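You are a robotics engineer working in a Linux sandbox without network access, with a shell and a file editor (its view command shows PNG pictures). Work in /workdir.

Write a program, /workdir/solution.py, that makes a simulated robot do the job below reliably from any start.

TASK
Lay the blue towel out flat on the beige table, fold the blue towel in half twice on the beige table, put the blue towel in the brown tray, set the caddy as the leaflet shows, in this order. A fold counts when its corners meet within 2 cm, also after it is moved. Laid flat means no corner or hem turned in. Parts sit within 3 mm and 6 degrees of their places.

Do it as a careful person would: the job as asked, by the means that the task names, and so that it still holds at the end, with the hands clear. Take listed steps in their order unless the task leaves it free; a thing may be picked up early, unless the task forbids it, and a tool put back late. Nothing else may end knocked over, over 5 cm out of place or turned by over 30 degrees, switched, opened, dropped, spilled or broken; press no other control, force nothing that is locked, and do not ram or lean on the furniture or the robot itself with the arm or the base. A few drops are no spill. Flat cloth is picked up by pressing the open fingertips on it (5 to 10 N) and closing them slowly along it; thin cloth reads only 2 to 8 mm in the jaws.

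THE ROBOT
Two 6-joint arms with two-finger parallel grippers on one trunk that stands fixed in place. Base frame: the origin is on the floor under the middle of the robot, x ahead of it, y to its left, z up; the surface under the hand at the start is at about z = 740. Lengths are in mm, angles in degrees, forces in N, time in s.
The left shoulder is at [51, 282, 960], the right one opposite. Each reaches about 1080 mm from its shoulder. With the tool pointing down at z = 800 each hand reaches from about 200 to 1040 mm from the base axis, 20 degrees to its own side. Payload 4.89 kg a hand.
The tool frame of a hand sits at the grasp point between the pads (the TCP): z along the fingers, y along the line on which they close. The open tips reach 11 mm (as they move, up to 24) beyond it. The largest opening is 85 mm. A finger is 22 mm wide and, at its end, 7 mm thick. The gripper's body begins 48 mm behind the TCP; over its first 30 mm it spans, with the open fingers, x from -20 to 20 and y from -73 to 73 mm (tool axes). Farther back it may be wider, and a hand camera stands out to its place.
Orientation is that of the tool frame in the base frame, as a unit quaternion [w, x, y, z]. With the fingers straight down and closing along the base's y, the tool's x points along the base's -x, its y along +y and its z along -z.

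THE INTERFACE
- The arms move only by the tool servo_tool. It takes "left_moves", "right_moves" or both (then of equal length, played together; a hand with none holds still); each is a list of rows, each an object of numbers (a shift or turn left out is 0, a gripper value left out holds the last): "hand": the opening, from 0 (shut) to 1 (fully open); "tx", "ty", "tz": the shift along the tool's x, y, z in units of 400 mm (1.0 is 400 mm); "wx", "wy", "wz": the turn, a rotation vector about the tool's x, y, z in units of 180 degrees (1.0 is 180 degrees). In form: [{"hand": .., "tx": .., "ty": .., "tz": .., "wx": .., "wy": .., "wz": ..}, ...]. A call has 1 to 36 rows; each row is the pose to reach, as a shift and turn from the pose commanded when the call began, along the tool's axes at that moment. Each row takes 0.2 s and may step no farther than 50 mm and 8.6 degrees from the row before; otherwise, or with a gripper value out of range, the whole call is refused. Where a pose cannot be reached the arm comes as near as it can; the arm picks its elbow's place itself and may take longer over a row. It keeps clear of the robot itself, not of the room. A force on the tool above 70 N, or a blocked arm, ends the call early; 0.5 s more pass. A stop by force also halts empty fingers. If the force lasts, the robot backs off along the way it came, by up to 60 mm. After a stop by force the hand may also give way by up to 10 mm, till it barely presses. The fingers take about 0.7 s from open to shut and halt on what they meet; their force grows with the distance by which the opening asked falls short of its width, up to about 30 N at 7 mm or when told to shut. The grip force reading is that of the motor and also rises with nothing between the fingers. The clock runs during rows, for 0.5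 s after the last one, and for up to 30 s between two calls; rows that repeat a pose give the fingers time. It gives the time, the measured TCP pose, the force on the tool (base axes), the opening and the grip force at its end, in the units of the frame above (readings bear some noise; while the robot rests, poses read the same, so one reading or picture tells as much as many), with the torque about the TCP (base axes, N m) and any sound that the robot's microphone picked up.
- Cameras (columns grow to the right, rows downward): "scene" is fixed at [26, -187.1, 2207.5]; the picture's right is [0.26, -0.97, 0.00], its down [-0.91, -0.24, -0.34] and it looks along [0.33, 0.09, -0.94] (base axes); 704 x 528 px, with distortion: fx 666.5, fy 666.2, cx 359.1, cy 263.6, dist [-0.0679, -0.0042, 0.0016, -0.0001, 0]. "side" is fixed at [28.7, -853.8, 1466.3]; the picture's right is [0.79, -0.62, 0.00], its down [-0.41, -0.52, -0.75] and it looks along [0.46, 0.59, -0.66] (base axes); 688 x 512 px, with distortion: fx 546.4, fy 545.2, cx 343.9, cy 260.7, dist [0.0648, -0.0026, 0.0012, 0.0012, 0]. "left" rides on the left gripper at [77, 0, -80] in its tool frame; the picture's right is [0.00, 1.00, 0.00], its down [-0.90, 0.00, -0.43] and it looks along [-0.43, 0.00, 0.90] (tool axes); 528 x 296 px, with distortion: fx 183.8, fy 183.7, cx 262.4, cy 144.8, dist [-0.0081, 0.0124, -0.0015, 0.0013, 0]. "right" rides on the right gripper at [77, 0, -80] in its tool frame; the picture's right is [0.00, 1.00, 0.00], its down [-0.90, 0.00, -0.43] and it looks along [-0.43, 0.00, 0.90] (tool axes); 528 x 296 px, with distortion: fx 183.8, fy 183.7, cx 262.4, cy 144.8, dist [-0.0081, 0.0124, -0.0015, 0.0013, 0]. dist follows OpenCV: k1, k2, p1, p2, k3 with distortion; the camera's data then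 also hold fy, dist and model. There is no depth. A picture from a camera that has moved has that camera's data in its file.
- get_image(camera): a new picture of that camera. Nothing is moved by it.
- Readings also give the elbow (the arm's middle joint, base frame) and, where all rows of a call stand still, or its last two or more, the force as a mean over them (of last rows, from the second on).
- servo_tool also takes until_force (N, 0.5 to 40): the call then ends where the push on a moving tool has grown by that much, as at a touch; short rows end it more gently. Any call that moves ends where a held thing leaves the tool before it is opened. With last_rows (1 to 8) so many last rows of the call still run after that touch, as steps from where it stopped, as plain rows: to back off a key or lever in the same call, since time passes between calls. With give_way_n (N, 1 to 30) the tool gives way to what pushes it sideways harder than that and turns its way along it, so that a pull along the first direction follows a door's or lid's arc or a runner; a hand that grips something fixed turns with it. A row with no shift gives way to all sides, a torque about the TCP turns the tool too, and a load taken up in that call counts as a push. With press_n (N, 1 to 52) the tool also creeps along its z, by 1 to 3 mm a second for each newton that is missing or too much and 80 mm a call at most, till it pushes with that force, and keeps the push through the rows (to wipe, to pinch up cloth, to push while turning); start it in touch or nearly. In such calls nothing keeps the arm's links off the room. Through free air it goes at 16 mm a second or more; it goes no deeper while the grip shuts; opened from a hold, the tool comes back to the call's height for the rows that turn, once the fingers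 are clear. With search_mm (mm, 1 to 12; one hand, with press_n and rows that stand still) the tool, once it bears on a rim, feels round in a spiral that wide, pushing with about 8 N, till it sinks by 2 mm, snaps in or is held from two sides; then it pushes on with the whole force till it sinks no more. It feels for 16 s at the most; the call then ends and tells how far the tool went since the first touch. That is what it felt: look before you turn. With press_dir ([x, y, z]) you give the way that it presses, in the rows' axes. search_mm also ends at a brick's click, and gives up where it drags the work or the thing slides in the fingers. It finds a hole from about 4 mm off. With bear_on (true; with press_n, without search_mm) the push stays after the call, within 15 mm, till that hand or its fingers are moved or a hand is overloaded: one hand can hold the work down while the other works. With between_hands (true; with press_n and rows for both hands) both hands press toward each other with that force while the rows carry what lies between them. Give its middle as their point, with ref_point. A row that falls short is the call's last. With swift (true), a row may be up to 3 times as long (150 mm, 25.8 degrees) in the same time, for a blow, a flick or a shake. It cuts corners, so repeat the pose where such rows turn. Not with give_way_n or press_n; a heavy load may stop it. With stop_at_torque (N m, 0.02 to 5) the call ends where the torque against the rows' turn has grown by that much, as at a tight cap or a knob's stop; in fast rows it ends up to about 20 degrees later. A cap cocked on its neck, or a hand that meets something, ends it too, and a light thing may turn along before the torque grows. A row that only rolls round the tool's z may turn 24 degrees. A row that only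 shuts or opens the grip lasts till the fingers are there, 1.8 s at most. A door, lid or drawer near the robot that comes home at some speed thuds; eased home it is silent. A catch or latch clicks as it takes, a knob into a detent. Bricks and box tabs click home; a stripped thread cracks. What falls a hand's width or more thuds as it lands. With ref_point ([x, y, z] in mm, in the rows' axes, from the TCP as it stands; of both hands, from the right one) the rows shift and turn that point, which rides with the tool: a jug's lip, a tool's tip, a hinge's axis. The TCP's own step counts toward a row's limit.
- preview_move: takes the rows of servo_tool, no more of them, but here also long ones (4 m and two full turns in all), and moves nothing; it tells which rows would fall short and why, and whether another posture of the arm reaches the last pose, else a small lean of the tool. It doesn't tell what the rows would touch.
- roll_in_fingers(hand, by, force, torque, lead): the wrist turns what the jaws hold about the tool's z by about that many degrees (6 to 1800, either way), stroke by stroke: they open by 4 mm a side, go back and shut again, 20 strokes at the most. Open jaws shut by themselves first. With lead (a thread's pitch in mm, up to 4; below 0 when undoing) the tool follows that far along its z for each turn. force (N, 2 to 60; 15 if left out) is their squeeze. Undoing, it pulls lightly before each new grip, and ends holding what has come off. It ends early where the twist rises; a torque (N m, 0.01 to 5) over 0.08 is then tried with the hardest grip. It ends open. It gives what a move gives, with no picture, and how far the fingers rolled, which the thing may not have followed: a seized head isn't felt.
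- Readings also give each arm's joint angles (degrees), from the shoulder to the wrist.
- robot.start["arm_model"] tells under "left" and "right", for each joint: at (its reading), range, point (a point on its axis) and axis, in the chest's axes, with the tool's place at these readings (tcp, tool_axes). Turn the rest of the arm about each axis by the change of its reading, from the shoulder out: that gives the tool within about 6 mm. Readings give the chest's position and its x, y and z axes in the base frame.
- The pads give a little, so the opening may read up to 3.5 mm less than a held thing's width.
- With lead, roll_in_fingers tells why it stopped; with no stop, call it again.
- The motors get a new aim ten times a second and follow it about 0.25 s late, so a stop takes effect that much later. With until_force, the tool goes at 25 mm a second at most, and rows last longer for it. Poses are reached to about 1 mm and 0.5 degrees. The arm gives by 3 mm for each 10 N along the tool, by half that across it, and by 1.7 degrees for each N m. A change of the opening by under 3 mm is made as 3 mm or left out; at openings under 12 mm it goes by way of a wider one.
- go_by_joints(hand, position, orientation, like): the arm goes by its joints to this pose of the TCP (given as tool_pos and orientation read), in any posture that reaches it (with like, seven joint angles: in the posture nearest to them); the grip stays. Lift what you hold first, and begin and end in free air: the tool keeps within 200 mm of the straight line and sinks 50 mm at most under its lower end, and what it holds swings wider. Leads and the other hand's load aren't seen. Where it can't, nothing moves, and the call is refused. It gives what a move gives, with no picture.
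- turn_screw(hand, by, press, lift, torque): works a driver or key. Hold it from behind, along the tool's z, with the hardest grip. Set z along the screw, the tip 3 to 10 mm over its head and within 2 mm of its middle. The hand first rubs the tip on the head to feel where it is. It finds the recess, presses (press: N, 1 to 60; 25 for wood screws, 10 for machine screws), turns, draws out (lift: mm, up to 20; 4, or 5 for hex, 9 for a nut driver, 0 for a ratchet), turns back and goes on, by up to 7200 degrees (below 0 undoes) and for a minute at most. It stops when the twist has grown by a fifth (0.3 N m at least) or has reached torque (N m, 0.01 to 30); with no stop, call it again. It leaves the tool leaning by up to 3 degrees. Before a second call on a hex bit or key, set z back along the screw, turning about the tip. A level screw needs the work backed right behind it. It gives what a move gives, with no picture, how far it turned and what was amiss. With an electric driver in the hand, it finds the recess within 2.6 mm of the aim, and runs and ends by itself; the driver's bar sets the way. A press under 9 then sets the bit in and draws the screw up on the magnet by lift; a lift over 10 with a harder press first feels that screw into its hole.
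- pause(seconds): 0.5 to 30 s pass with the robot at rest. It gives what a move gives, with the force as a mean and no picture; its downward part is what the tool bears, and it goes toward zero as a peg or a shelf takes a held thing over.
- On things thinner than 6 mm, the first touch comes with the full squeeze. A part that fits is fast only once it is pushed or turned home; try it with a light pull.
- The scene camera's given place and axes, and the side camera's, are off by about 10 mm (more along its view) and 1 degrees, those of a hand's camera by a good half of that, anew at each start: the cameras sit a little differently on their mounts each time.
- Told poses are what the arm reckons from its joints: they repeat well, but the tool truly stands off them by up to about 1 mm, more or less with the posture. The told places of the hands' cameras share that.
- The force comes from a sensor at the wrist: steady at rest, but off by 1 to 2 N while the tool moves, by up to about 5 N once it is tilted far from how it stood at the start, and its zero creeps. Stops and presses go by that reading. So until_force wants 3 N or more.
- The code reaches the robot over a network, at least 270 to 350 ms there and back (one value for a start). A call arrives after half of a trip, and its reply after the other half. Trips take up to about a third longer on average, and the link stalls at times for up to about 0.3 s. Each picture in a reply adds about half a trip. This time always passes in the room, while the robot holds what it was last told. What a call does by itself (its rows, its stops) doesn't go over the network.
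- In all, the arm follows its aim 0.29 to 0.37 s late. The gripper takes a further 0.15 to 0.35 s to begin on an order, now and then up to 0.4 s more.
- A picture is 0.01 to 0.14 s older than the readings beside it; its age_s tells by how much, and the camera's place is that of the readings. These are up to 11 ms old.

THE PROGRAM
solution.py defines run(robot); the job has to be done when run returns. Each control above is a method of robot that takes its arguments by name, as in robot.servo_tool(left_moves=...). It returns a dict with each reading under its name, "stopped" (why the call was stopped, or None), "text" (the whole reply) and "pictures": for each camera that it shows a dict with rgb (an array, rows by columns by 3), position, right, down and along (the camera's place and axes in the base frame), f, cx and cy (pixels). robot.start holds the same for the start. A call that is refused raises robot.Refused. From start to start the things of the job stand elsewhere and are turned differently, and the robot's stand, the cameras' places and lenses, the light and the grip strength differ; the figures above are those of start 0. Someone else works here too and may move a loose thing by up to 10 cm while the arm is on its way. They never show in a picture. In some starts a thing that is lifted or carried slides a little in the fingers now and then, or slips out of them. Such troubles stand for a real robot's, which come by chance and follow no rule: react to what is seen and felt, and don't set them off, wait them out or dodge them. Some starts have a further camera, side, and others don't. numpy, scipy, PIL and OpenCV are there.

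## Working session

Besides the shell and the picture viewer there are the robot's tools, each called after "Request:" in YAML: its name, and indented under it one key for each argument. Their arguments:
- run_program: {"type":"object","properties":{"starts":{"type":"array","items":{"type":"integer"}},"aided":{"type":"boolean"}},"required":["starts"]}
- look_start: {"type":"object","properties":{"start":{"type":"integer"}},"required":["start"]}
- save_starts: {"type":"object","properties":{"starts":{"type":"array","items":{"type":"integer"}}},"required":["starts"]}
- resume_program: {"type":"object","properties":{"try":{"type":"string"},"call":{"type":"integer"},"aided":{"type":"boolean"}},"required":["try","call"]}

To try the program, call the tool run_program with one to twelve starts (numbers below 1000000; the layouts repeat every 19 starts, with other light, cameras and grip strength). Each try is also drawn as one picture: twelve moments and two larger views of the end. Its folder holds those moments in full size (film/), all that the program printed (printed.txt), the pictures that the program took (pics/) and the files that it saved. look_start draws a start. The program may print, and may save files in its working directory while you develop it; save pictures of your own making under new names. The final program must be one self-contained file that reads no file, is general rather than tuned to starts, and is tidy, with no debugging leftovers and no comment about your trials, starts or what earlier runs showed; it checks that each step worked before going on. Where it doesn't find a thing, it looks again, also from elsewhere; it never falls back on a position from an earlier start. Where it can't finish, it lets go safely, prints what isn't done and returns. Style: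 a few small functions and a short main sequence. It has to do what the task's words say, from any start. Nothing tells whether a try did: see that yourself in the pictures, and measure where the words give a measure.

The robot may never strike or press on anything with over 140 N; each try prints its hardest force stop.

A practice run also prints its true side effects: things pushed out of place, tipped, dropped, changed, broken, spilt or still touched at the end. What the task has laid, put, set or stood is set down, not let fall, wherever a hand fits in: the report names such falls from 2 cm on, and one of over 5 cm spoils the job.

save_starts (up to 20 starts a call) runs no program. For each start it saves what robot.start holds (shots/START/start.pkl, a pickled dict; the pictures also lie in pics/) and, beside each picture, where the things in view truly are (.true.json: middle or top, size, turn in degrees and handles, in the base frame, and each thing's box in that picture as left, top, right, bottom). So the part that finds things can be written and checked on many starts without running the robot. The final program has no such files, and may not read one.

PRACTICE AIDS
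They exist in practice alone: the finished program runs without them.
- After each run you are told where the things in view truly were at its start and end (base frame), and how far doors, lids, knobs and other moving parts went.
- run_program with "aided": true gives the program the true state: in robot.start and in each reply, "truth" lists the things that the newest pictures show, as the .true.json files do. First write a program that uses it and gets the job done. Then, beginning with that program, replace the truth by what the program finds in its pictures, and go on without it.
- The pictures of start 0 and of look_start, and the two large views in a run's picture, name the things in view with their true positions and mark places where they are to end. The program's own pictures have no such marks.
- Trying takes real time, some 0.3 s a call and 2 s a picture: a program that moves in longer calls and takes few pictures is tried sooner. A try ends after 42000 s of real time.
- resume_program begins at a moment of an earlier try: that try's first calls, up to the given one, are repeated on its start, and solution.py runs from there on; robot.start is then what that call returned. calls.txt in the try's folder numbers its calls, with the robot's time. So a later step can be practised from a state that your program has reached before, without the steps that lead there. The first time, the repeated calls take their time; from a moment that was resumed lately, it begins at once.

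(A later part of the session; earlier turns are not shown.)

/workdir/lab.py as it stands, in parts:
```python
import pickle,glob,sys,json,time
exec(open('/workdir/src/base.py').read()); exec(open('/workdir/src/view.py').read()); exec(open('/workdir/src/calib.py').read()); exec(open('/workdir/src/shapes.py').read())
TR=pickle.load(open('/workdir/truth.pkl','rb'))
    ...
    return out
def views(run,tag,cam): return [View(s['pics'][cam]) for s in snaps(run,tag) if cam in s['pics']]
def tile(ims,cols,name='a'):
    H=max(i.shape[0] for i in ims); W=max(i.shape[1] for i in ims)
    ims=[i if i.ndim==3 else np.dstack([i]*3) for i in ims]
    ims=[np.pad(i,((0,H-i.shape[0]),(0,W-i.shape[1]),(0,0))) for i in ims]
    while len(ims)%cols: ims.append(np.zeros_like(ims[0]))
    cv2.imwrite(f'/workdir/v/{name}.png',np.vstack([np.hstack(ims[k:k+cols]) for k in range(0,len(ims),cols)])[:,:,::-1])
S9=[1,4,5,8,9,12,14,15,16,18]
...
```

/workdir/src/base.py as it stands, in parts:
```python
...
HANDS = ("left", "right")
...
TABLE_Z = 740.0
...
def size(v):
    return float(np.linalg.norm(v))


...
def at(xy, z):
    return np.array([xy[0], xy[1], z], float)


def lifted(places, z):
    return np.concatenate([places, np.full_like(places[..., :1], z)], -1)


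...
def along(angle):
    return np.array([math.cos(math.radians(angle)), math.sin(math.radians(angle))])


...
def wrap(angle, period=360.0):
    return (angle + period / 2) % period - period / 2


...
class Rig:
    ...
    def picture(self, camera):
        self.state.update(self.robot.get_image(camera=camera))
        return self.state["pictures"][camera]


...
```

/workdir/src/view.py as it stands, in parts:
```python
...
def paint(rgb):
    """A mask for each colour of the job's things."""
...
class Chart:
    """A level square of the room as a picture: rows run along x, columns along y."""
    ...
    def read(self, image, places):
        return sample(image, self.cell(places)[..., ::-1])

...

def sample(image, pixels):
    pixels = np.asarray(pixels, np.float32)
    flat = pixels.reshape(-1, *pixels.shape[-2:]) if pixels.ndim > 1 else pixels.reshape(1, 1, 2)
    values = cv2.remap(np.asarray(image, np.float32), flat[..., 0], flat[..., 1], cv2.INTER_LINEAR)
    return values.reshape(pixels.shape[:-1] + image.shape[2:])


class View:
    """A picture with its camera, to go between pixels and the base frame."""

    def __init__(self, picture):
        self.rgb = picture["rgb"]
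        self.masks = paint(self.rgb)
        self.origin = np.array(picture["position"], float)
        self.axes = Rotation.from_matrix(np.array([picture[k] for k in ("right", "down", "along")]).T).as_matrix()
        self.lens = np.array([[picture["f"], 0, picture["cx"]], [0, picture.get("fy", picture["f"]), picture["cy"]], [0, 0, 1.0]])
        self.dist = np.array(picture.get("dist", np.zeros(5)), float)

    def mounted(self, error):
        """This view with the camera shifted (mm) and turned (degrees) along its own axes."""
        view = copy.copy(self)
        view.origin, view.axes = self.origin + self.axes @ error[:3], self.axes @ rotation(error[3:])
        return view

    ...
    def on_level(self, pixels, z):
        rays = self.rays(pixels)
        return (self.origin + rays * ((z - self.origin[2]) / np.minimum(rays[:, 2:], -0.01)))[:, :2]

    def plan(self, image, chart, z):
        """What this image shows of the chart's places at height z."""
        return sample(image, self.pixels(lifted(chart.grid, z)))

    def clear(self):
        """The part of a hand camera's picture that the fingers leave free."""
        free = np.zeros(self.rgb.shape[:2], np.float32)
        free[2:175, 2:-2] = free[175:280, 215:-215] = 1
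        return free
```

View /workdir/v/a.png

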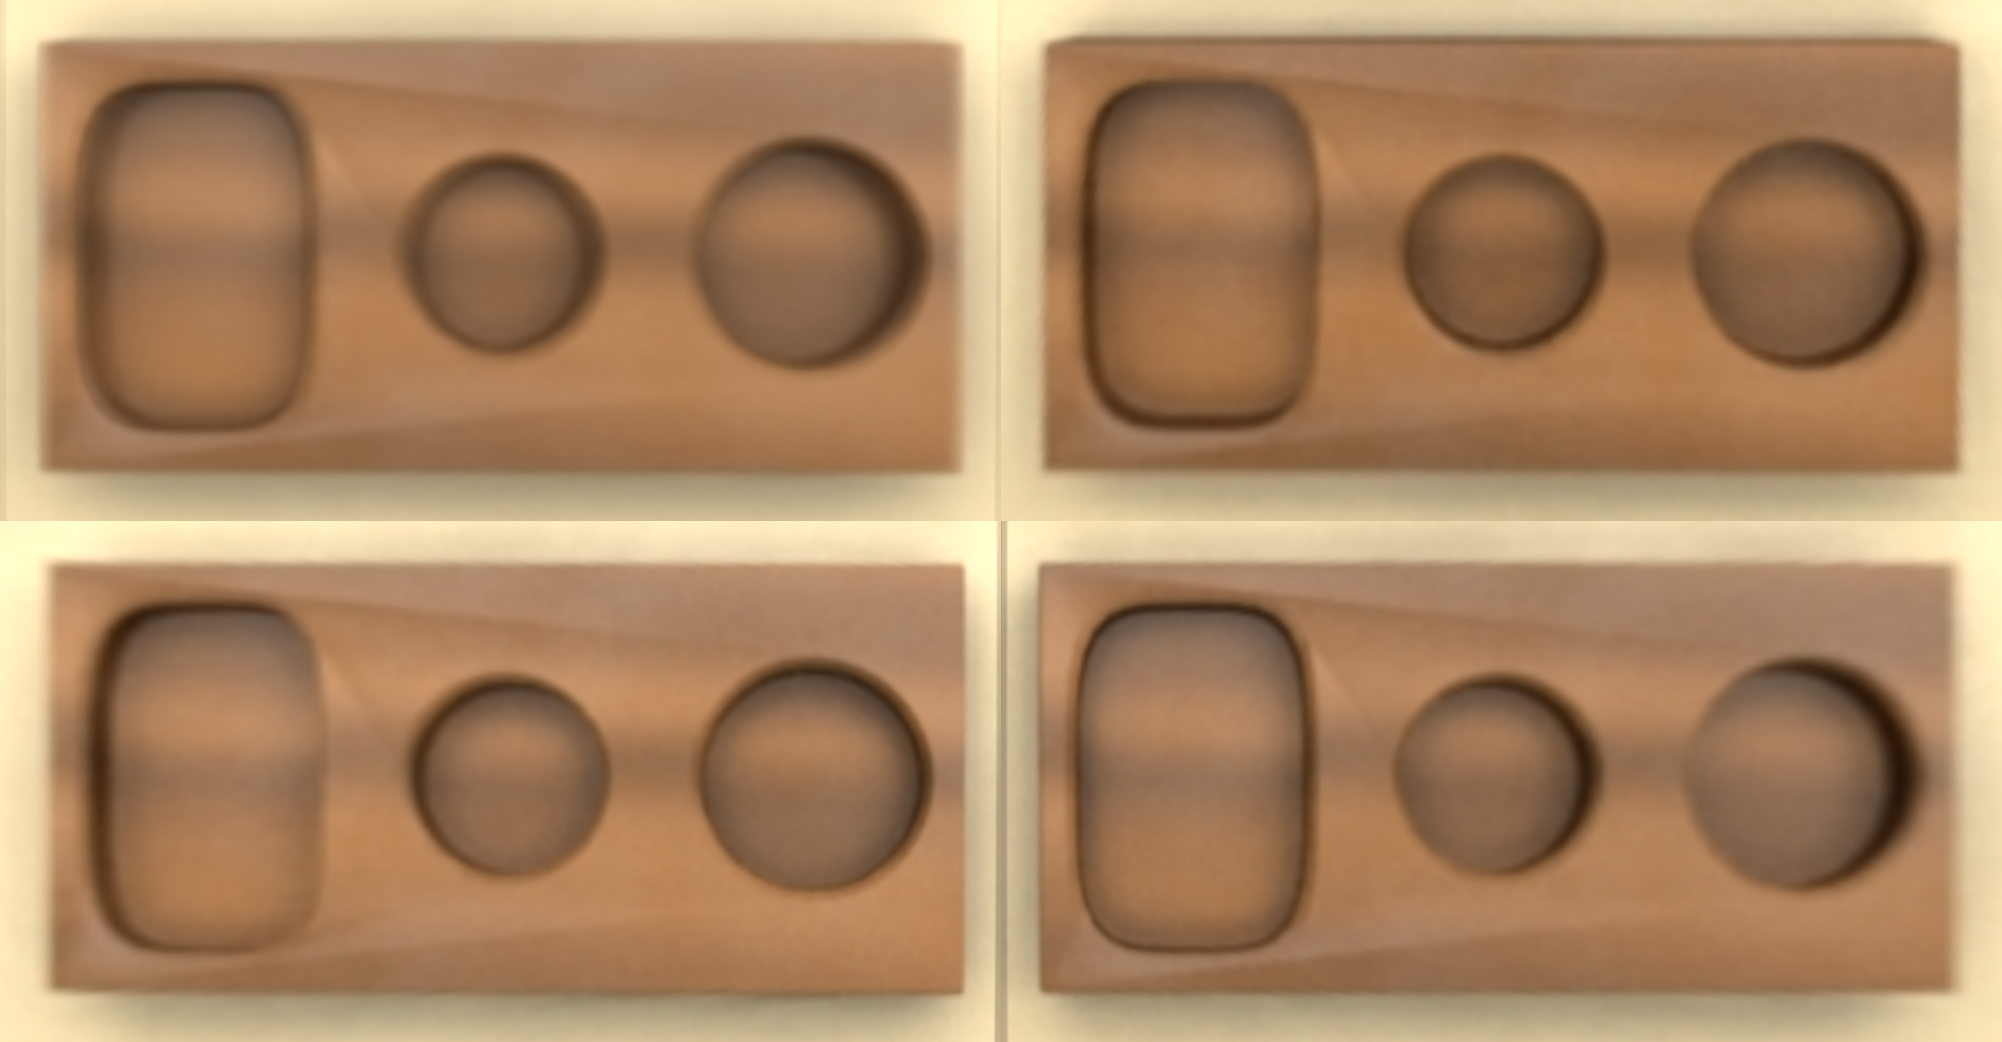

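```bash
cd /workdir && cp src/calib.py src/calib_klt.py && cat > src/shapes.py <<'E'


# ---------------------------------------------------------------- rigid things

def ring(length, width, radius, z):
    """A rounded rectangle at height z, its length along x."""
    angles = np.radians(np.arange(4)[:, None] * 90 + np.linspace(0, 90, 9))
    corners = np.array([(1, 1), (-1, 1), (-1, -1), (1, -1)])[:, None] * (length / 2 - radius, width / 2 - radius)
    return lifted((corners + radius * np.stack([np.cos(angles), np.sin(angles)], -1)).reshape(-1, 2), z)


class Shape:
    """A thing's colour and its hull, as rings (length, width, corner radius, height) above its foot."""

    def __init__(self, name, colour, *rings):
        self.name, self.colour = name, colour
        self.points = np.concatenate([ring(*r) for r in rings])
        self.length, self.width, _, self.height = np.max(rings, 0)
        self.round = self.length == self.width


MUG = Shape("mug", "white", (56, 56, 28, 0), (56, 56, 28, 88))
JAR = Shape("bud jar", "teal", (48, 48, 24, 0), (48, 48, 24, 70))
LID = Shape("jar lid", "brown", (48, 48, 24, 5), (48, 48, 24, 11), (14, 14, 7, 29))
DISH = Shape("soap dish", "white", (88, 58, 16, 0), (88, 58, 16, 22))
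SOAP = Shape("soap", "pink", (63, 33, 12, 0), (73, 43, 15, 6), (73, 43, 15, 18), (63, 33, 12, 24))
CADDY = Shape("caddy", "brown", (234, 110, 1, 0), (234, 110, 1, 18))
TRAY = Shape("tray", "brown", (310, 220, 14, 0), (310, 220, 14, 35))


def posed(points, pose, foot):
    cos, sin = along(pose[2])
    return points @ np.array([[cos, sin, 0], [-sin, cos, 0], [0, 0, 1]]) + at(pose, foot)


def silhouette(view, shape, pose, foot):
    """The points of a shape that make its outline in this view, as far as they are in the picture."""
    pixels = view.pixels(posed(shape.points, pose, foot))
    hull = cv2.convexHull(pixels.astype(np.float32), returnPoints=False)[:, 0]
    hull = np.r_[hull, hull[0]]
    run = np.r_[0, np.cumsum(np.linalg.norm(np.diff(pixels[hull], axis=0), axis=1))]
    points = np.stack([np.interp(np.linspace(0, run[-1], RIM, endpoint=False), run, c) for c in shape.points[hull].T], -1)
    return points[sample(view.clear, view.pixels(posed(points, pose, foot))) > 0.99]
RIM = 100

def misfit(view, shape, points, pose, foot):
    """By how many pixels these outline points miss the edge of the thing's colour."""
    pixels = view.pixels(posed(points, pose, foot))
    return ndimage.map_coordinates(view.edges(shape.colour), pixels.T[::-1], order=1, mode="nearest") - pose[3]


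def settle_fit(residuals_for, start):
    """Robust least squares from coarse to fine; the outlines are renewed for each round."""
    for scale in (4.0, 1.5, 0.7):
        start = optimize.least_squares(residuals_for(start), start, loss="cauchy", f_scale=scale, diff_step=None, max_nfev=25, xtol=1e-5).x
    return start


def fit(view, shape, guess, foot):
    def residuals_for(pose):
        points = silhouette(view, shape, pose, foot)
        return lambda p: np.r_[misfit(view, shape, points, p, foot), (p - [*pose[:3], -1]) * (0.02, 0.02, 0.02, 0.8)]
    pose = settle_fit(residuals_for, np.array([*guess[:3], -1.0]))
    return pose, np.sum(np.abs(residuals_for(pose)(pose)[:-4]) < 1.2) / RIM


def mount_error(views, things):
    """How a hand camera truly sits: the shift and turn with which all its views agree on the things."""
    def residuals_for(x):
        rims = [[silhouette(v.mounted(x[:6]), shape, pose, TABLE_Z) for shape, pose in zip(things, x[6:].reshape(-1, 4))] for v in views]

        def residuals(y):
            found = [y[:6] / (6, 6, 6, 0.6, 0.6, 0.6), (y - x) * 0.02]
            for view, row in zip(views, rims):
                view = view.mounted(y[:6])
                found += [misfit(view, shape, points, pose, TABLE_Z) for shape, points, pose in zip(things, row, y[6:].reshape(-1, 4))]
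            return np.concatenate(found)
        return residuals
    x = settle_fit(residuals_for, np.concatenate([np.zeros(6), *[[*p[:3], -1] for p in things.values()]]))
    r = residuals_for(x)(x)
    mount_error.info = (len(r), np.median(abs(r)), x[9])
    return x[:6]
E
python3 - <<'E'
s=open('src/view.py').read()
i=s.index("\n    def clear(self)")
s=s[:i]+'''
    def edges(self, colour):
        """Each pixel's distance from the patches of this colour, below 0 within them."""
        if colour not in self.distances:
            mask = ndimage.binary_fill_holes(cv2.medianBlur(self.masks[colour].astype(np.uint8), 3))
            signed = np.where(mask, 0.5 - ndimage.distance_transform_edt(mask), ndimage.distance_transform_edt(~mask) - 0.5)
            self.distances[colour] = cv2.GaussianBlur(signed, (0, 0), 0.8)
        return self.distances[colour]
'''
s=s.replace('''        self.masks = paint(self.rgb)
''','''        self.masks, self.distances = paint(self.rgb), {}
        self.clear = np.pad(np.ones(np.subtract(self.rgb.shape[:2], 6), np.float32), 3)
        if on_hand:
            self.clear[160:, :215] = self.clear[160:, -215:] = self.clear[280:] = 0
''').replace("def __init__(self, picture):","def __init__(self, picture, on_hand=True):")
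s=s.replace('''    pixels = np.asarray(pixels, np.float32)
    flat = pixels.reshape(-1, *pixels.shape[-2:]) if pixels.ndim > 1 else pixels.reshape(1, 1, 2)
    values = cv2.remap(np.asarray(image, np.float32), flat[..., 0], flat[..., 1], cv2.INTER_LINEAR)
    return values.reshape(pixels.shape[:-1] + image.shape[2:])
''','''    pixels = np.asarray(pixels, np.float32)
    flat = pixels.reshape(-1, *pixels.shape[-2:]) if pixels.ndim > 1 else pixels.reshape(1, 1, 2)
    values = cv2.remap(np.asarray(image, np.float32), flat[..., 0], flat[..., 1], cv2.INTER_LINEAR)
    return values.reshape(pixels.shape[:-1] + image.shape[2:])
''')
open('src/view.py','w').write(s)
s=open('lab.py').read()
s=s.replace("exec(open('/workdir/src/calib.py').read()); ","").replace("View(s['pics'][cam])","View(s['pics'][cam],cam in HANDS)")
s+='''
NM={'mug':('tooth mug',MUG),'jar':('bud jar',JAR),'lid':('jar lid',LID),'dish':('guest soap dish',DISH),'soap':('pink guest soap',SOAP),'caddy':('basin caddy',CADDY),'tray':('towel tray',TRAY)}
def true_pose(k,tag):
    t=TR[k][NM[tag][0]]; return np.array([*t['centre'][:2],t['yaw']+(90 if tag in('dish','soap','tray') else 0)])
'''
open('lab.py','w').write(s)
E
cat > t.py <<'E'
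from lab import *
ERR0=pickle.load(open('err9.pkl','rb')); ERR={}
for k in S9:
    r=f'009_start{k}'
    t0=time.time()
    vs=views(r,'cal','left')+views(r,'caddy','left')
    e=mount_error(vs,{CADDY:true_pose(k,'caddy')}); ERR[k,'left']=e
    print(k,e,e-ERR0[k,'left'],'n %d med %.2f sh %.1f'%mount_error.info,'%.1fs'%(time.time()-t0))
    s=''
    for tag,(n,sh) in NM.items():
        for v in views(r,tag,'left'):
            v=v.mounted(e); p=true_pose(k,tag); a,sc=fit(v,sh,p+(4,-4,5),740)
            s+=' %s%5.1f%5.1f%s|%.1f'%(tag[0],*(a[:2]-p[:2]),'' if sh.round else '%5.1f'%(a[2]-p[2]),sc)
    print('   ',s)
    e=mount_error(views(r,'cal','right'),{TRAY:true_pose(k,'tray')}); ERR[k,'right']=e
    print('    R',e,e-ERR0[k,'right'],'n %d med %.2f sh %.1f'%mount_error.info)
pickle.dump(ERR,open('err9b.pkl','wb'))
E
python3 t.py
```

```text
1 [-0.17 -0.51 -2.02  0.01  0.35 -0.07] [-0.73  2.09 -5.12 -0.02  0.2  -0.21] n 786 med 0.19 sh 0.2 0.7s
     m  1.7  0.4|1.0 j  1.8  1.0|1.0 l  0.2  1.2|1.0 d  1.4  0.5 -0.5|1.0 s  0.9  0.9 -0.3|1.0 c  0.5  0.5 -0.0|0.8 c  0.5  0.2 -0.1|1.0 c  0.7  0.1 -0.3|1.0
    R [ 2.43 -0.29 -2.17  0.05  0.49  0.2 ] [-1.58  5.89 -5.93  0.61  0.41 -0.52] n 368 med 0.18 sh 1.4
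4 [ 8.68 -0.32  1.37 -0.49  0.4   0.41] [-0.44  0.23 -2.58 -0.13  0.11 -0.06] n 787 med 0.21 sh 0.5 0.7s
     m  0.8  1.1|1.0 j  2.0  1.0|1.0 l  0.8  0.9|1.0 d  1.2  0.8  0.0|1.0 s  1.1 -0.2 -0.7|1.0 c  1.1  0.8  0.1|0.9 c  1.1  0.6  0.0|1.0 c  1.3  0.4 -0.2|0.8
    R [ 2.24 -1.05 -2.14 -0.63  0.15  0.49] [ 1.17  0.12 -4.69 -0.06 -0.07 -0.22] n 365 med 0.20 sh 1.0
5 [-8.02  1.49 -4.04 -0.3  -0.5   0.37] [-0.57  1.03 -6.57 -0.24 -0.14  0.66] n 804 med 0.23 sh 0.3 0.7s
     m -0.7  0.0|1.0 j -0.1 -0.4|1.0 l  0.3 -0.5|1.0 d -0.7  1.0 -0.2|1.0 s -0.2  0.1  0.1|1.0 c -0.1 -0.5  0.0|0.9 c  0.2 -0.9 -0.1|1.0 c  0.4 -0.8 -0.2|0.9
    R [ 0.35 -1.78 -5.63  0.15  0.19 -0.81] [ 0.28 -1.4   1.4  -0.04 -0.16  0.58] n 386 med 0.17 sh 1.2
8 [ 0.27  2.94  6.8   0.66 -0.3  -0.03] [-0.46  1.14 -6.04 -0.18  0.03  0.18] n 784 med 0.20 sh 0.3 0.7s
     m  0.4  0.6|1.0 j  0.6  1.4|0.9 l -0.1  0.3|1.0 d -0.1 -0.4  0.1|1.0 s  0.5  1.2 -0.0|1.0 c  0.3  0.9  0.0|0.8 c  0.6  0.6  0.1|0.9 c  0.8  0.6 -0.1|0.8
    R [ -0.79  -1.19 -10.57  -0.39   0.04  -0.05] [-1.46  3.77 -2.87  0.39  0.41 -0.62] n 354 med 0.16 sh 1.2
9 [ 6.59 -1.91  1.33 -0.58  0.74  0.4 ] [ 0.5   1.26 -8.01 -0.2  -0.05  0.03] n 789 med 0.23 sh 0.5 0.7s
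     m  1.3  0.2|1.0 j  1.5  0.3|0.9 l  1.0  0.4|1.0 d  1.6  1.7  0.7|0.9 s  0.8  0.6  0.0|1.0 c  1.3  0.1  0.2|0.9 c  1.2 -0.2  0.0|1.0 c  1.4 -0.4  0.0|0.9
    R [ 0.85  0.07  3.55  0.17 -0.2   0.12] [-1.7   0.17  0.73  0.13  0.24 -0.09] n 351 med 0.21 sh 1.4
12 [ 3.95 -1.48 -4.95 -0.16 -0.14  0.42] [-1.22 -0.11 -5.4  -0.23  0.33 -0.41] n 790 med 0.23 sh 0.4 0.7s
     m  1.2  0.8|0.9 j  0.5  0.4|0.9 l  0.2 -0.2|1.0 d  1.3 -0.6  0.1|1.0 s  0.3 -0.5  0.3|1.0 c  0.5  0.1  0.1|0.9 c  0.8  0.0  0.1|1.0 c  0.7  0.4 -0.1|1.0
    R [-3.24  7.81 -0.44  0.11  0.19 -0.27] [ 0.53  2.8  -2.5   0.32  0.01 -0.03] n 364 med 0.18 sh 1.0
14 [-1.76 -6.19  4.02  0.08  0.5  -0.52] [-0.67  1.53 -6.35 -0.08  0.17 -0.2 ] n 781 med 0.19 sh 0.2 0.7s
     m  0.9 -0.2|1.0 j  1.8  0.3|1.0 l  1.3 -0.8|1.0 d  0.6 -1.7 -0.1|1.0 s  1.2 -0.4 -0.8|1.0 c  0.9 -0.4 -0.0|0.8 c  1.1 -0.7 -0.1|1.0 c  1.1 -0.5 -0.2|1.0
    R [-4.99  1.36 11.1  -0.62  0.24  0.14] [-0.06  1.96 -1.94  0.3   0.12 -0.2 ] n 342 med 0.22 sh 1.3
15 [-2.06 -5.63  4.65 -0.47 -0.66 -0.09] [-0.33  0.78 -4.05 -0.18  0.12 -0.11] n 785 med 0.22 sh 0.4 0.7s
     m  0.4 -0.0|0.9 j  0.6  0.4|0.9 l  0.4  0.7|1.0 d -0.7 -2.0 -1.1|1.0 s  0.6  0.3 -0.2|1.0 c  0.3 -0.1 -0.4|0.8 c  0.4 -0.2 -0.2|1.0 c  0.5 -0.5 -0.4|0.8
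    R [ 1.82  1.    2.97  0.05  0.28 -0.21] [-1.12  0.89  2.02  0.25  0.3  -0.28] n 361 med 0.20 sh 1.3
16 [-3.99 -4.7  -4.54  0.15  0.03 -0.17] [-0.06  1.16 -9.74 -0.32  0.05 -0.04] n 785 med 0.24 sh 0.4 0.7s
     m  0.1 -0.3|0.9 j  1.9 -1.4|0.8 l  1.3 -1.4|1.0 d -0.3  1.3  0.2|0.9 s -0.1 -0.4  1.3|1.0 c  0.9 -1.0  0.4|0.8 c  0.6 -1.1  0.3|1.0 c  0.7 -1.4  0.2|0.9
    R [-11.63   5.26  -6.79   0.2    0.59   0.22] [ 0.93  0.56 -0.39  0.13 -0.06 -0.14] n 367 med 0.20 sh 1.2
18 [ 5.3  -0.98 -6.31 -0.05  0.15 -0.2 ] [ 0.16  0.23 -5.89 -0.28  0.12 -0.38] n 787 med 0.19 sh 0.3 0.6s
     m  0.8 -0.0|1.0 j  1.3  0.6|0.9 l  0.4 -0.7|1.0 d  0.6 -0.0  0.4|1.0 s -0.0 -0.8  0.6|1.0 c  0.3 -0.2  0.4|0.9 c  0.4 -0.6  0.2|1.0 c  0.5 -0.8  0.1|0.9
    R [2.78 1.77 0.06 0.43 0.5  0.26] [-0.97  1.22 -0.91  0.19  0.25 -0.17] n 364 med 0.17 sh 1.1
```

```bash
cd /workdir && cat > t.py <<'E'
from lab import *
ERR=pickle.load(open('err9b.pkl','rb'))
V={k:[v.mounted(ERR[k,'left']) for v in views(f'009_start{k}','cal,mug,jar,lid,dish,soap,caddy','left')] for k in S9}
def study(tag,make,p0):
    data=[]
    sh=make(p0)
    for k in S9:
        vs=[]
        for v in V[k]:
            p=true_pose(k,tag)
            if size(v.origin-at(p,760))>330: continue
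            if len(silhouette(v,sh,p,740))<100: continue
            a,sc=fit(v,sh,p,740)
            if sc>0.8 and size(a[:2]-p[:2])<4: vs.append((v,a))
        if len(vs)>1: data.append(([v for v,a in vs],np.mean([a for v,a in vs],0)))
    def rim(v,sh,pose):
        px=v.pixels(posed(sh.points,pose,740)); c=px.mean(0)
        ang=np.linspace(0,2*np.pi,60,endpoint=False); d=np.c_[np.cos(ang),np.sin(ang)]
        return (px@d.T).max(0)
    # support function of the mask blob
    def blob(v,sh,pose):
        px=v.pixels(posed(sh.points,pose,740)); m=np.zeros(v.rgb.shape[:2],np.uint8); cv2.fillConvexPoly(m,cv2.convexHull(px.round().astype(np.int32)),1); m=cv2.dilate(m,np.ones((9,9)))
        big=cv2.resize(v.edges(sh.colour),None,fx=4,fy=4,interpolation=cv2.INTER_LINEAR)<0; big&=cv2.resize(m,None,fx=4,fy=4)>0
        q=(np.argwhere(big)[:,::-1]+.5)/4-.5; q=cv2.convexHull(q.astype(np.float32))[:,0]
        ang=np.linspace(0,2*np.pi,60,endpoint=False); d=np.c_[np.cos(ang),np.sin(ang)]
        return (q@d.T).max(0)
    B=[[blob(v,sh,a) for v in vs] for vs,a in data]
    n=len(p0)
    def res(x):
        sh=make(x[:n]); out=[(x[:n]-p0)*0.2]
        for (vs,a),bs,pose in zip(data,B,x[n:].reshape(-1,4)):
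            out+=[rim(v,sh,pose)-b-pose[3] for v,b in zip(vs,bs)]+[[(pose[2]-a[2])*.05]]
        return np.concatenate(out)
    x0=np.r_[p0,np.concatenate([a for vs,a in data])]
    r=optimize.least_squares(res,x0,loss='cauchy',f_scale=0.6,max_nfev=25)
    print(tag,sum(len(vs) for vs,a in data),np.array(p0),'->',r.x[:n],'med %.2f'%np.median(abs(r.fun)),'shrink',r.x[n+3::4].mean().round(2))
study('mug',lambda p:Shape('','white',(p[0],p[0],p[0]/2,p[1]),(56,56,28,p[2]),(56,56,28,p[3])),[54.,0,3,88])
study('jar',lambda p:Shape('','teal',(p[0],p[0],p[0]/2,p[1]),(48,48,24,p[2]),(48,48,24,p[3])),[46.,0,3,70])
study('lid',lambda p:Shape('','brown',(48,48,24,p[0]),(48,48,24,p[1]),(p[2],p[2],p[2]/2,29)),[5.,11,14])
study('dish',lambda p:Shape('','white',(88-p[0],58-p[0],p[1],p[2]),(88,58,p[3],p[4])),[3.,15,1,16,22])
study('soap',lambda p:Shape('','pink',(73-p[0],43-p[0],12,0),(73,43,p[1],p[2]),(73,43,p[1],p[3]),(73-p[4],43-p[4],12,24)),[10.,15,6,18,10])
study('caddy',lambda p:Shape('','brown',(p[0],p[1],p[2],p[3]),(p[0],p[1],p[2],p[4])),[234.,110,1,0,18])
# tray
VR={k:views(f'009_start{k}','cal','right') for k in S9}
for rings in [((310,220,14,0),(310,220,14,35)),((310,220,6,0),(310,220,6,35)),((310,220,2,0),(310,220,2,35)),((304,214,6,0),(310,220,8,35)),((310,220,8,3),(310,220,8,35)),((310,220,10,6),(310,220,10,35))]:
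    sh=Shape('','brown',*rings); o=[]
    for k in S9[:6]:
        e=mount_error(VR[k],{sh:true_pose(k,'tray')}); o.append([*mount_error.info[1:],e[2]])
    print(rings,np.mean(o,0)*(10,1,1))
E
python3 t.py
```

```text
mug 3 [54.  0.  3. 88.] -> [52.86  3.1  20.81 88.74] med 0.22 shrink -0.59
jar 26 [46.  0.  3. 70.] -> [44.2   1.73 45.19 70.69] med 0.25 shrink -0.06
lid 31 [ 5. 11. 14.] -> [ 7.33 12.56 14.76] med 0.17 shrink 0.22
dish 11 [ 3. 15.  1. 16. 22.] -> [ 2.82 17.12  4.79 19.1  23.31] med 0.28 shrink -0.59
soap 25 [10. 15.  6. 18. 10.] -> [ 9.7  17.95  7.73 21.53 10.  ] med 0.28 shrink -0.35
caddy 20 [234. 110.   1.   0.  18.] -> [234.64 110.89   4.93   0.    18.76] med 0.22 shrink 1.06
((310, 220, 14, 0), (310, 220, 14, 35)) [ 1.82  1.21 -2.9 ]
((310, 220, 6, 0), (310, 220, 6, 35)) [ 1.84  0.95 -4.81]
((310, 220, 2, 0), (310, 220, 2, 35)) [ 1.93  0.95 -4.83]
((304, 214, 6, 0), (310, 220, 8, 35)) [ 1.91  0.15 -7.37]
((310, 220, 8, 3), (310, 220, 8, 35)) [ 1.75  0.68 -5.75]
((310, 220, 10, 6), (310, 220, 10, 35)) [ 1.71  0.42 -6.69]
```

```bash
cd /workdir && python3 - <<'E'
s=open('src/shapes.py').read()
i=s.index('MUG = '); j=s.index('\n\n\ndef posed')
s=s[:i]+'''MUG = Shape("mug", "white", (54, 54, 27, 2), (56, 56, 28, 20), (56, 56, 28, 88))
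JAR = Shape("bud jar", "teal", (45, 45, 22.5, 2), (48, 48, 24, 40), (48, 48, 24, 70))
LID = Shape("jar lid", "brown", (48, 48, 24, 7), (48, 48, 24, 12.5), (15, 15, 7.5, 29))
DISH = Shape("soap dish", "white", (85, 55, 17, 4), (88, 58, 19, 22))
SOAP = Shape("soap", "pink", (63, 33, 12, 0), (73, 43, 18, 7), (73, 43, 18, 20), (63, 33, 12, 24))
CADDY = Shape("caddy", "brown", (234, 110, 1, 0), (234, 110, 1, 18))
TRAY = Shape("tray", "brown", (310, 220, 10, 5), (310, 220, 10, 35))'''+s[j:]
open('src/shapes.py','w').write(s)
E
ls runs/007*/s*top* runs/006*/s* | head -40; python3 show.py '007*,006*' right,left top,flap,tri 3 640
```

```text
runs/006_start1/s001_top.pkl
runs/006_start1/solution.py
runs/006_start2/s001_top.pkl
runs/006_start2/s002_v1touch.pkl
runs/006_start2/s003_v1shut.pkl
runs/006_start2/s004_tipA.pkl
runs/006_start2/s005_tipB.pkl
runs/006_start2/s006_tipC.pkl
runs/006_start2/s007_tipD.pkl
runs/006_start2/s008_tipE.pkl
runs/006_start2/s009_slack.pkl
runs/006_start2/s010_taut.pkl
runs/006_start2/s011_laid.pkl
runs/006_start2/s012_top.pkl
runs/006_start2/solution.py
runs/006_start3/s001_top.pkl
runs/006_start3/s002_v1touch.pkl
runs/006_start3/s003_v1shut.pkl
runs/006_start3/s004_tipA.pkl
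runs/006_start3/s005_tipB.pkl
runs/006_start3/s006_tipC.pkl
runs/006_start3/s007_tipD.pkl
runs/006_start3/s008_tipE.pkl
runs/006_start3/s009_slack.pkl
runs/006_start3/s010_taut.pkl
runs/006_start3/s011_laid.pkl
runs/006_start3/s012_top.pkl
runs/006_start3/solution.py
runs/006_start4/s001_top.pkl
runs/006_start4/s002_v1touch.pkl
runs/006_start4/s003_v1shut.pkl
runs/006_start4/s004_tipA.pkl
runs/006_start4/s005_tipB.pkl
runs/006_start4/s006_tipC.pkl
runs/006_start4/s007_tipD.pkl
runs/006_start4/s008_tipE.pkl
runs/006_start4/solution.py
runs/007_start12/s016_top.pkl
runs/007_start12/s021_top.pkl
runs/007_start2/s016_top.pkl
```

View /workdir/v/a.png

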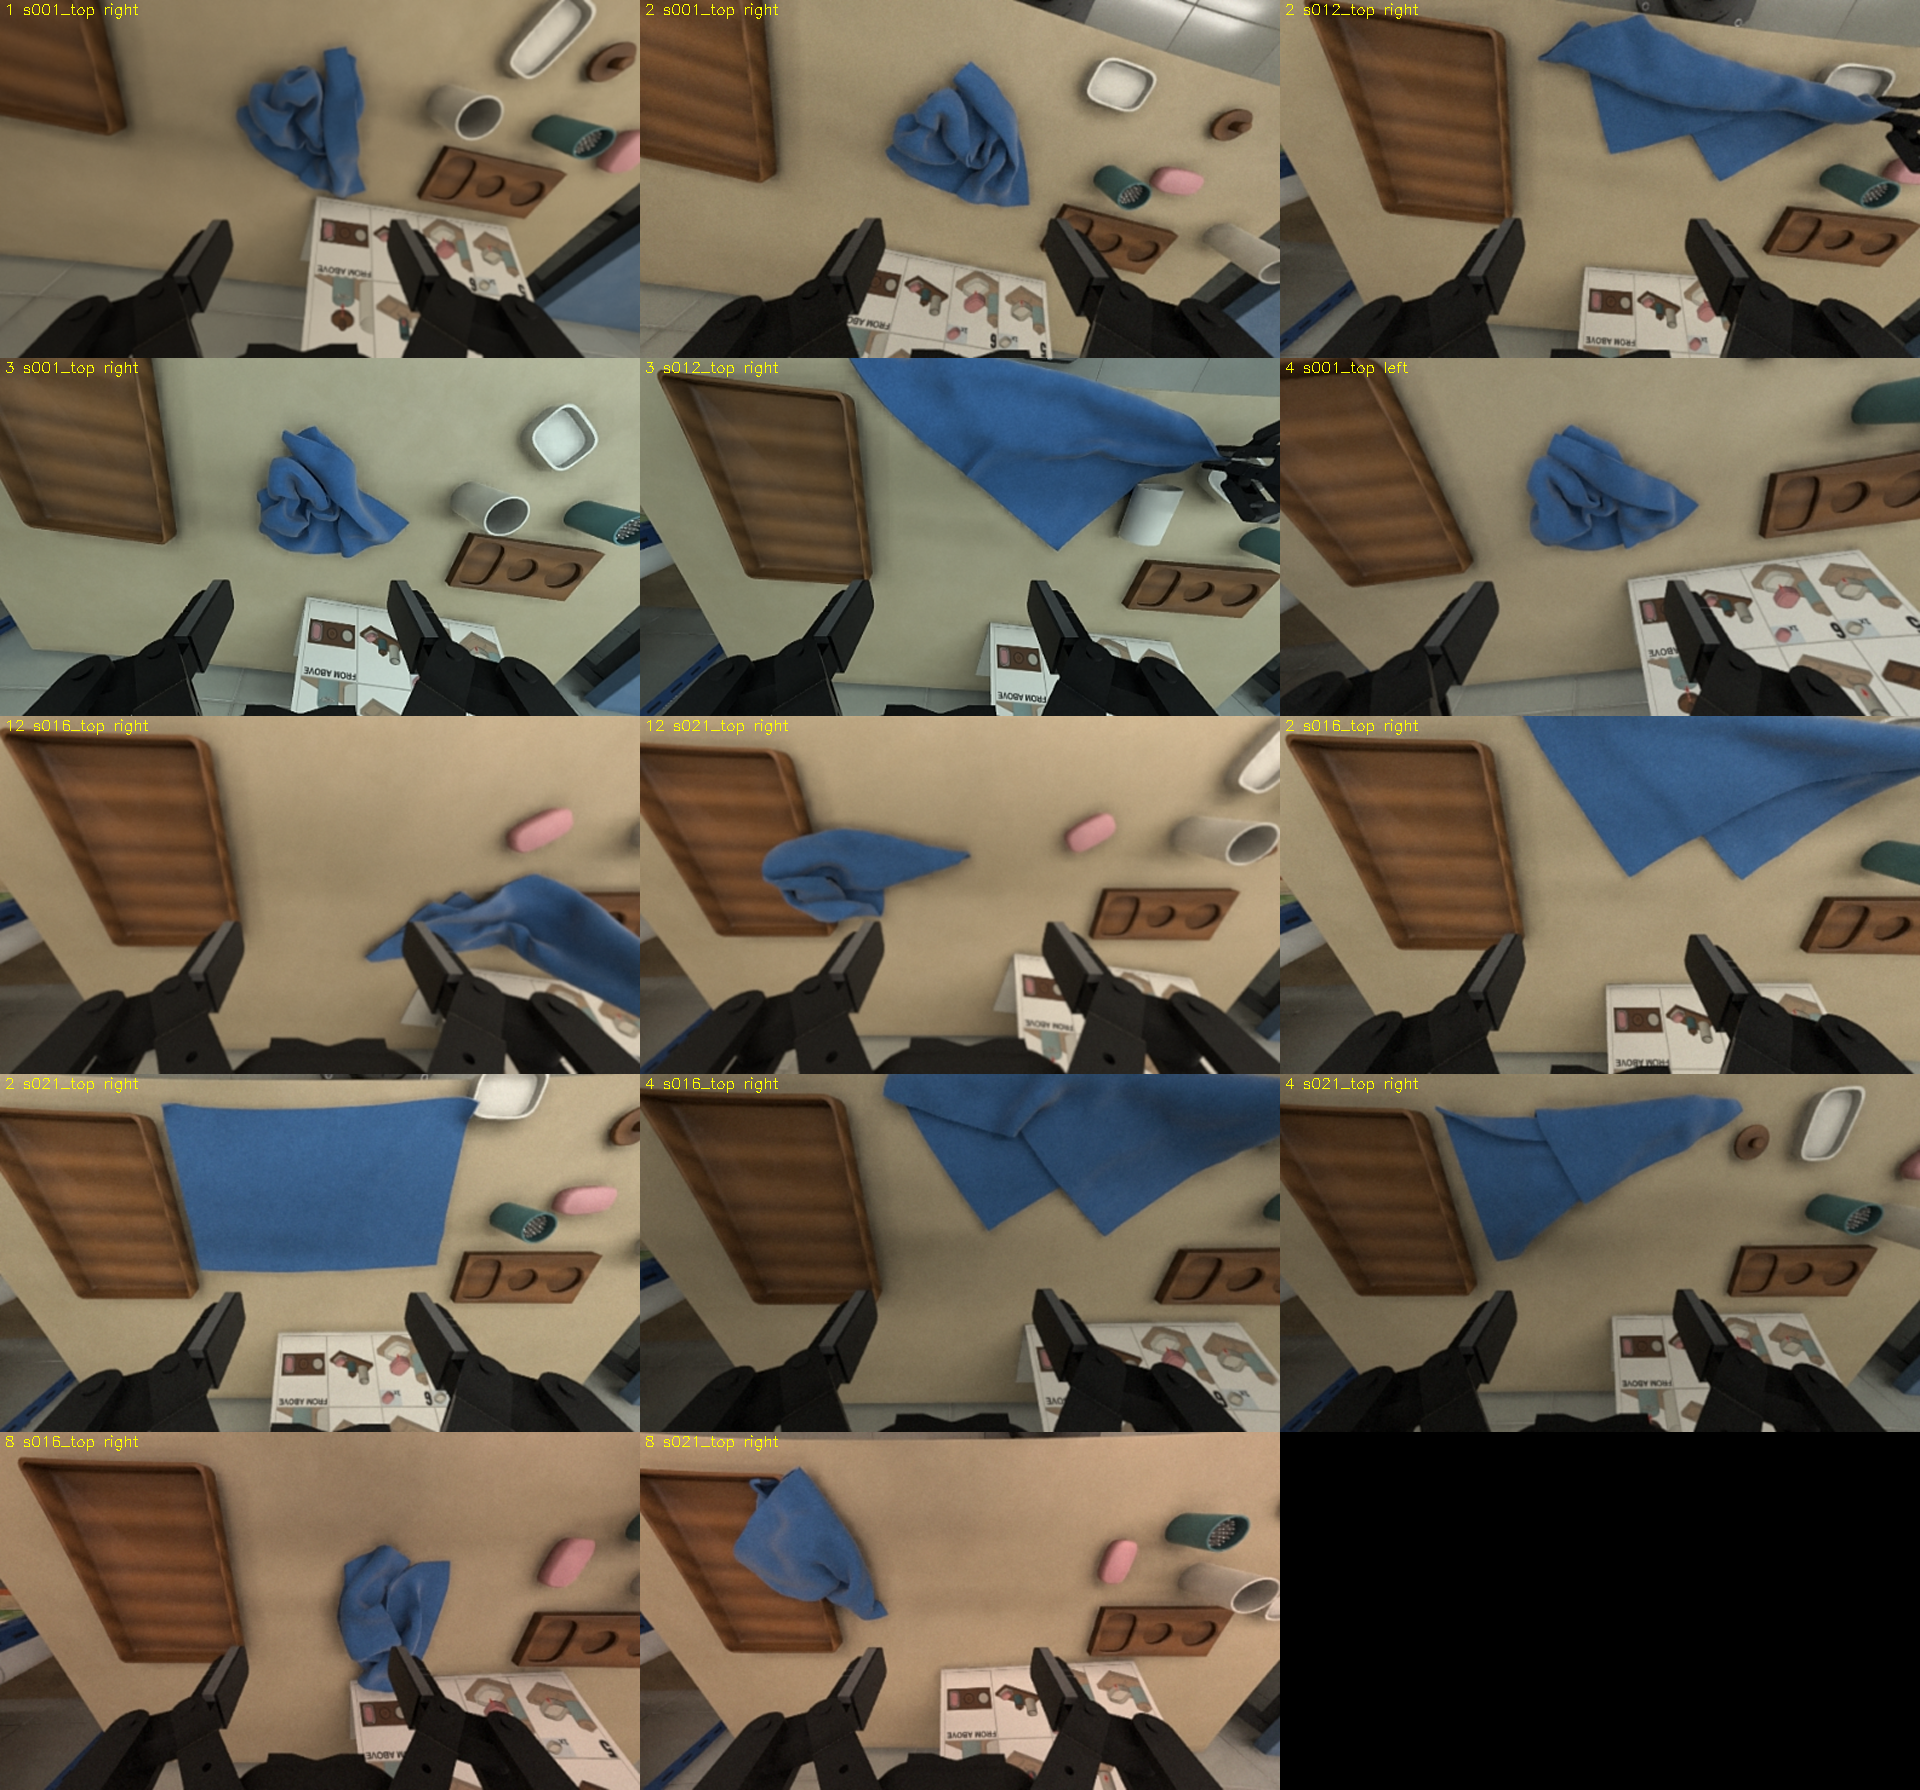

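```bash
cd /workdir
python3 - <<'E'
s=open('src/shapes.py').read()
i=s.index('def posed')
s=s[:i]+'''def posed(points, pose, foot):
    cos, sin = along(pose[2])
    return points @ np.array([[cos, sin, 0], [-sin, cos, 0], [0, 0, 1]]) + at(pose, foot)


def silhouette(view, shape, pose, foot):
    """The points of a shape that make its outline in this view, as far as the view is clear."""
    pixels = view.pixels(posed(shape.points, pose, foot))
    hull = cv2.convexHull(pixels.astype(np.float32), returnPoints=False)[:, 0]
    hull = np.r_[hull, hull[0]]
    run = np.r_[0, np.cumsum(np.linalg.norm(np.diff(pixels[hull], axis=0), axis=1))]
    points = np.stack([np.interp(np.linspace(0, run[-1], RIM, endpoint=False), run, c) for c in shape.points[hull].T], -1)
    return points[sample(view.clear, view.pixels(posed(points, pose, foot))) > 0.99]


def misfit(view, shape, points, pose, foot):
    """By how many pixels these outline points miss the edge of the thing's colour; pose[3] allows for blur."""
    return sample(view.edges(shape.colour), view.pixels(posed(points, pose, foot))) - pose[3]


def best_fit(residuals_for, values):
    """Robust least squares from coarse to fine; the outlines are renewed for each round."""
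    for scale in (4.0, 1.5, 0.7):
        values = optimize.least_squares(residuals_for(values), values, loss="cauchy", f_scale=scale, max_nfev=25, xtol=1e-5).x
    return values


def fit(view, shape, guess, foot):
    """The pose (x, y, turn) near the guess that suits the picture best, and the share of the outline that agrees."""
    def residuals_for(start):
        points = silhouette(view, shape, start, foot)
        return lambda pose: np.r_[(pose - [*start[:3], 0]) * (0.02, 0.02, 0.02, 0.8), misfit(view, shape, points, pose, foot)]
    pose = best_fit(residuals_for, np.array([*guess[:3], 0.0]))
    return pose[:3], np.sum(np.abs(residuals_for(pose)(pose)[4:]) < 1.2) / RIM * (abs(pose[3]) < 2.5)


def covered(view, shape, pose, foot):
    """The pixels that a thing would cover."""
    hull = cv2.convexHull(view.pixels(posed(shape.points, pose, foot)).round().astype(np.int32))
    return cv2.fillConvexPoly(np.zeros(view.clear.shape, np.uint8), hull, 1)


def spot(view, shape, near, within, foot=TABLE_Z, least=0.6):
    """Search a view for a thing. Returns its pose, or None."""
    guesses = [near] if len(near) == 3 else []
    labels, count = ndimage.label(view.edges(shape.colour) < -1)
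    for label in np.flatnonzero(np.bincount(labels.ravel(), minlength=count + 1)[1:] > 30) + 1:
        pixels = np.argwhere(labels == label)[:, ::-1]
        middle, sides, turn = cv2.minAreaRect(view.on_level(pixels, foot + shape.height / 2).astype(np.float32))
        guess = [*middle, turn + 90 * (sides[0] < sides[1])]
        if size(np.subtract(middle, near[:2])) < within and 0.4 < len(pixels) / (covered(view, shape, guess, foot).sum() + 1) < 1.6:
            guesses.append(guess)
    pose, share = max((fit(view, shape, guess, foot) for guess in guesses), key=lambda f: f[1], default=(None, 0))
    spot.share = share
    if share < least:
        return None
    if len(near) == 3:
        pose[2] = near[2] + wrap(pose[2] - near[2], 180)
    return pose


def is_gone(view, shape, pose, foot):
    """Whether bare table shows where the thing should be."""
    inside = cv2.erode(covered(view, shape, pose, foot), np.ones((9, 9))) > 0
    return np.sum(inside & view.masks["beige"]) > 0.02 * inside.sum()


def facing_the_mug(view, caddy):
    """The caddy's pose with its x toward the mug's recess: the rims of the recesses are dark."""
    def rim_light(pose):
        rim = ring(DISH.length, DISH.width, 19, CADDY.height) + (DISH_SEAT, 0, 0)
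        rim = ring(DISH.width, DISH.length, 19, CADDY.height) + (DISH_SEAT, 0, 0)
        light = view.rgb.mean(-1)
        return np.mean(sample(ndimage.grey_opening(-light, 9) + light, view.pixels(posed(rim, pose, TABLE_Z))))
    facing_the_mug.info = (rim_light(caddy), rim_light(caddy + (0, 0, 180)))
    return min((caddy, caddy + (0, 0, 180)), key=rim_light)


def mount_error(views, shape, guess):
    """How a hand camera truly sits: the shift and turn with which all its views agree on a thing. None if they don't."""
    def residuals_for(start):
        rims = [silhouette(view.mounted(start[:6]), shape, start[6:], TABLE_Z) for view in views]
        return lambda x: np.concatenate([x[:6] / (6, 6, 6, 0.6, 0.6, 0.6), (x - start) * 0.02] + [
            misfit(view.mounted(x[:6]), shape, rim, x[6:], TABLE_Z) for view, rim in zip(views, rims)])
    values = best_fit(residuals_for, np.r_[np.zeros(6), guess, 0])
    mount_error.info = np.mean(np.abs(residuals_for(values)(values)) < 1), values[9]
    return values[:6] if np.mean(np.abs(residuals_for(values)(values)) < 1) > 0.8 else None
'''
s=s.replace("        rim = ring(DISH.length, DISH.width, 19, CADDY.height) + (DISH_SEAT, 0, 0)\n","")
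s=s.replace('''(310, 220, 10, 35))
''','''(310, 220, 10, 35))
MUG_SEAT, JAR_SEAT, DISH_SEAT = 77.5, 0.0, -77.0
RIM = 100
''')
open('src/shapes.py','w').write(s)
s=open('src/view.py').read()
i=s.index('def sample'); j=s.index('class View')
s=s[:i]+'''def sample(image, pixels):
    """The image's values at these (column, row) places; 0 outside it."""
    return ndimage.map_coordinates(image, np.moveaxis(pixels, -1, 0)[::-1], output=float, order=1)


'''+s[j:]
s=s.replace("return sample(image, self.pixels(lifted(chart.grid, z)))","return sample(image * self.clear, self.pixels(lifted(chart.grid, z)))")
open('src/view.py','w').write(s)
E
cat > t.py <<'E'
from lab import *
# table centre from scene pictures
def table_middle(view):
    chart=Chart((700,0),1100,10.)
    top=ndimage.binary_opening(view.plan(view.masks['beige'],chart,TABLE_Z)>0.5,iterations=2)
    labels,n=ndimage.label(ndimage.binary_dilation(top,iterations=8))
    top&=labels==np.bincount(labels[top]).argmax()
    p=chart.grid[top]; lo,hi=np.percentile(p,[0.5,99.5],axis=0)
    return lo,hi
for k in range(20):
    st=pickle.load(open(f'shots/{k}/start.pkl','rb')); v=View(st['pictures']['scene'],False); lo,hi=table_middle(v); c=np.array(TR[k]['beige table']['top'][:2])
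    print(k,(lo-c).round(),(hi-c).round(),((lo+hi)/2-c).round(),end=' | ' if k%2==0 else '\n')
for k in S9:
    r=f'009_start{k}'; c=np.array(TR[k]['beige table']['top'][:2]); t0=time.time()
    vs=views(r,'cal,caddy','left'); p=spot(vs[0],CADDY,c+(0,300),400); s='%.2f'%spot.share; e=mount_error(vs,CADDY,p); s+=' %.2f %.1f'%mount_error.info
    p=spot(vs[5].mounted(e),CADDY,p,100); q=facing_the_mug(vs[5].mounted(e),p); s+=' turn %.0f %s'%(wrap(q[2]),np.round(facing_the_mug.info,1))
    for tag in ('mug','jar','lid','dish','soap'):
        s+=' '+tag+' '
        for v in vs[:5]:
            p=spot(v.mounted(e),NM[tag][1],c+(-200,330),420); s+='-' if p is None else ('%d'%min(9,spot.share*10) if size(p[:2]-true_pose(k,tag)[:2])<6 else 'X')
    s+=' tray '
    for v in views(r,'cal','right'):
        p=spot(v,TRAY,c+(0,-300),500,least=0.4); s+='-' if p is None else ('%d'%min(9,spot.share*10) if size(p[:2]-true_pose(k,'tray')[:2])<25 else 'X')
    print(k,s,'%.0fs'%(time.time()-t0))
E
python3 t.py
```

```text
0 [-368. -680.] [352. 620.] [ -8. -30.] | 1 [-348. -650.] [402. 660.] [27.  5.]
2 [-358. -730.] [342. 600.] [ -8. -65.] | 3 [-358. -820.] [342. 630.] [ -8. -95.]
4 [-338. -870.] [362. 640.] [  12. -115.] | 5 [-358. -642.] [352. 640.] [-3. -1.]
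6 [-358. -790.] [342. 680.] [ -8. -55.] | 7 [-348. -840.] [372. 670.] [ 12. -85.]
8 [-348. -290.] [352. 630.] [  2. 170.] | 9 [-328. -670.] [372. 610.] [ 22. -30.]
10 [-388. -630.] [322. 660.] [-33.  15.] | 11 [-348. -650.] [372. 670.] [12. 10.]
12 [-358. -690.] [352. 650.] [ -3. -20.] | 13 [-348. -730.] [392. 640.] [ 22. -45.]
14 [-368. -470.] [342. 630.] [-13.  80.] | 15 [-348. -710.] [362. 650.] [  7. -30.]
16 [-378. -490.] [332. 650.] [-23.  80.] | 17 [-348. -620.] [362. 670.] [ 7. 25.]
18 [-368. -660.] [322. 630.] [-23. -15.] | 19 [-368. -560.] [362. 680.] [-3. 60.]
1 0.97 0.98 0.2 turn 90 [-13.   -2.8] mug 99996 jar 99999 lid 99799 dish 99999 soap 9-769 tray 7796- 3s
4 1.00 0.95 0.5 turn 90 [-16.4  -2. ] mug 9-988 jar 99999 lid 9997- dish X9889 soap 9--99 tray 7786- 3s
5 0.99 0.96 0.3 turn 90 [-13.5  -3.3] mug ---X- jar 9-9-9 lid 99999 dish 9999- soap 99999 tray 8796- 2s
8 0.96 0.95 0.3 turn 90 [-14.8  -1.8] mug 99998 jar 99999 lid 9--99 dish 9-8-9 soap 99999 tray 6-85- 2s
9 1.00 0.96 0.5 turn 90 [-14.3  -2.8] mug 99896 jar 99999 lid 9--99 dish 9999- soap -8-99 tray 6895- 3s
12 0.99 0.99 0.4 turn 90 [-14.1  -2.5] mug 99998 jar 9--9- lid 9-999 dish 6-X-- soap 9999- tray 7796- 2s
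14 0.96 0.99 0.2 turn 90 [-13.2  -1.2] mug X988- jar 9-9-- lid 9-799 dish 99999 soap 9--9- tray 6895- 3s
15 0.96 0.95 0.4 turn 90 [-15.5  -1.4] mug -999- jar 99999 lid 99999 dish 67X99 soap 9999- tray 7796- 2s
16 0.96 0.97 0.4 turn 90 [-10.4  -1.2] mug X9X8- jar 7--98 lid 9-799 dish 9X9X- soap 99999 tray 7796- 2s
18 0.98 0.96 0.3 turn 90 [-15.4  -1.6] mug 99997 jar -9979 lid 9--99 dish 9999- soap 99-99 tray 7796- 2s
```

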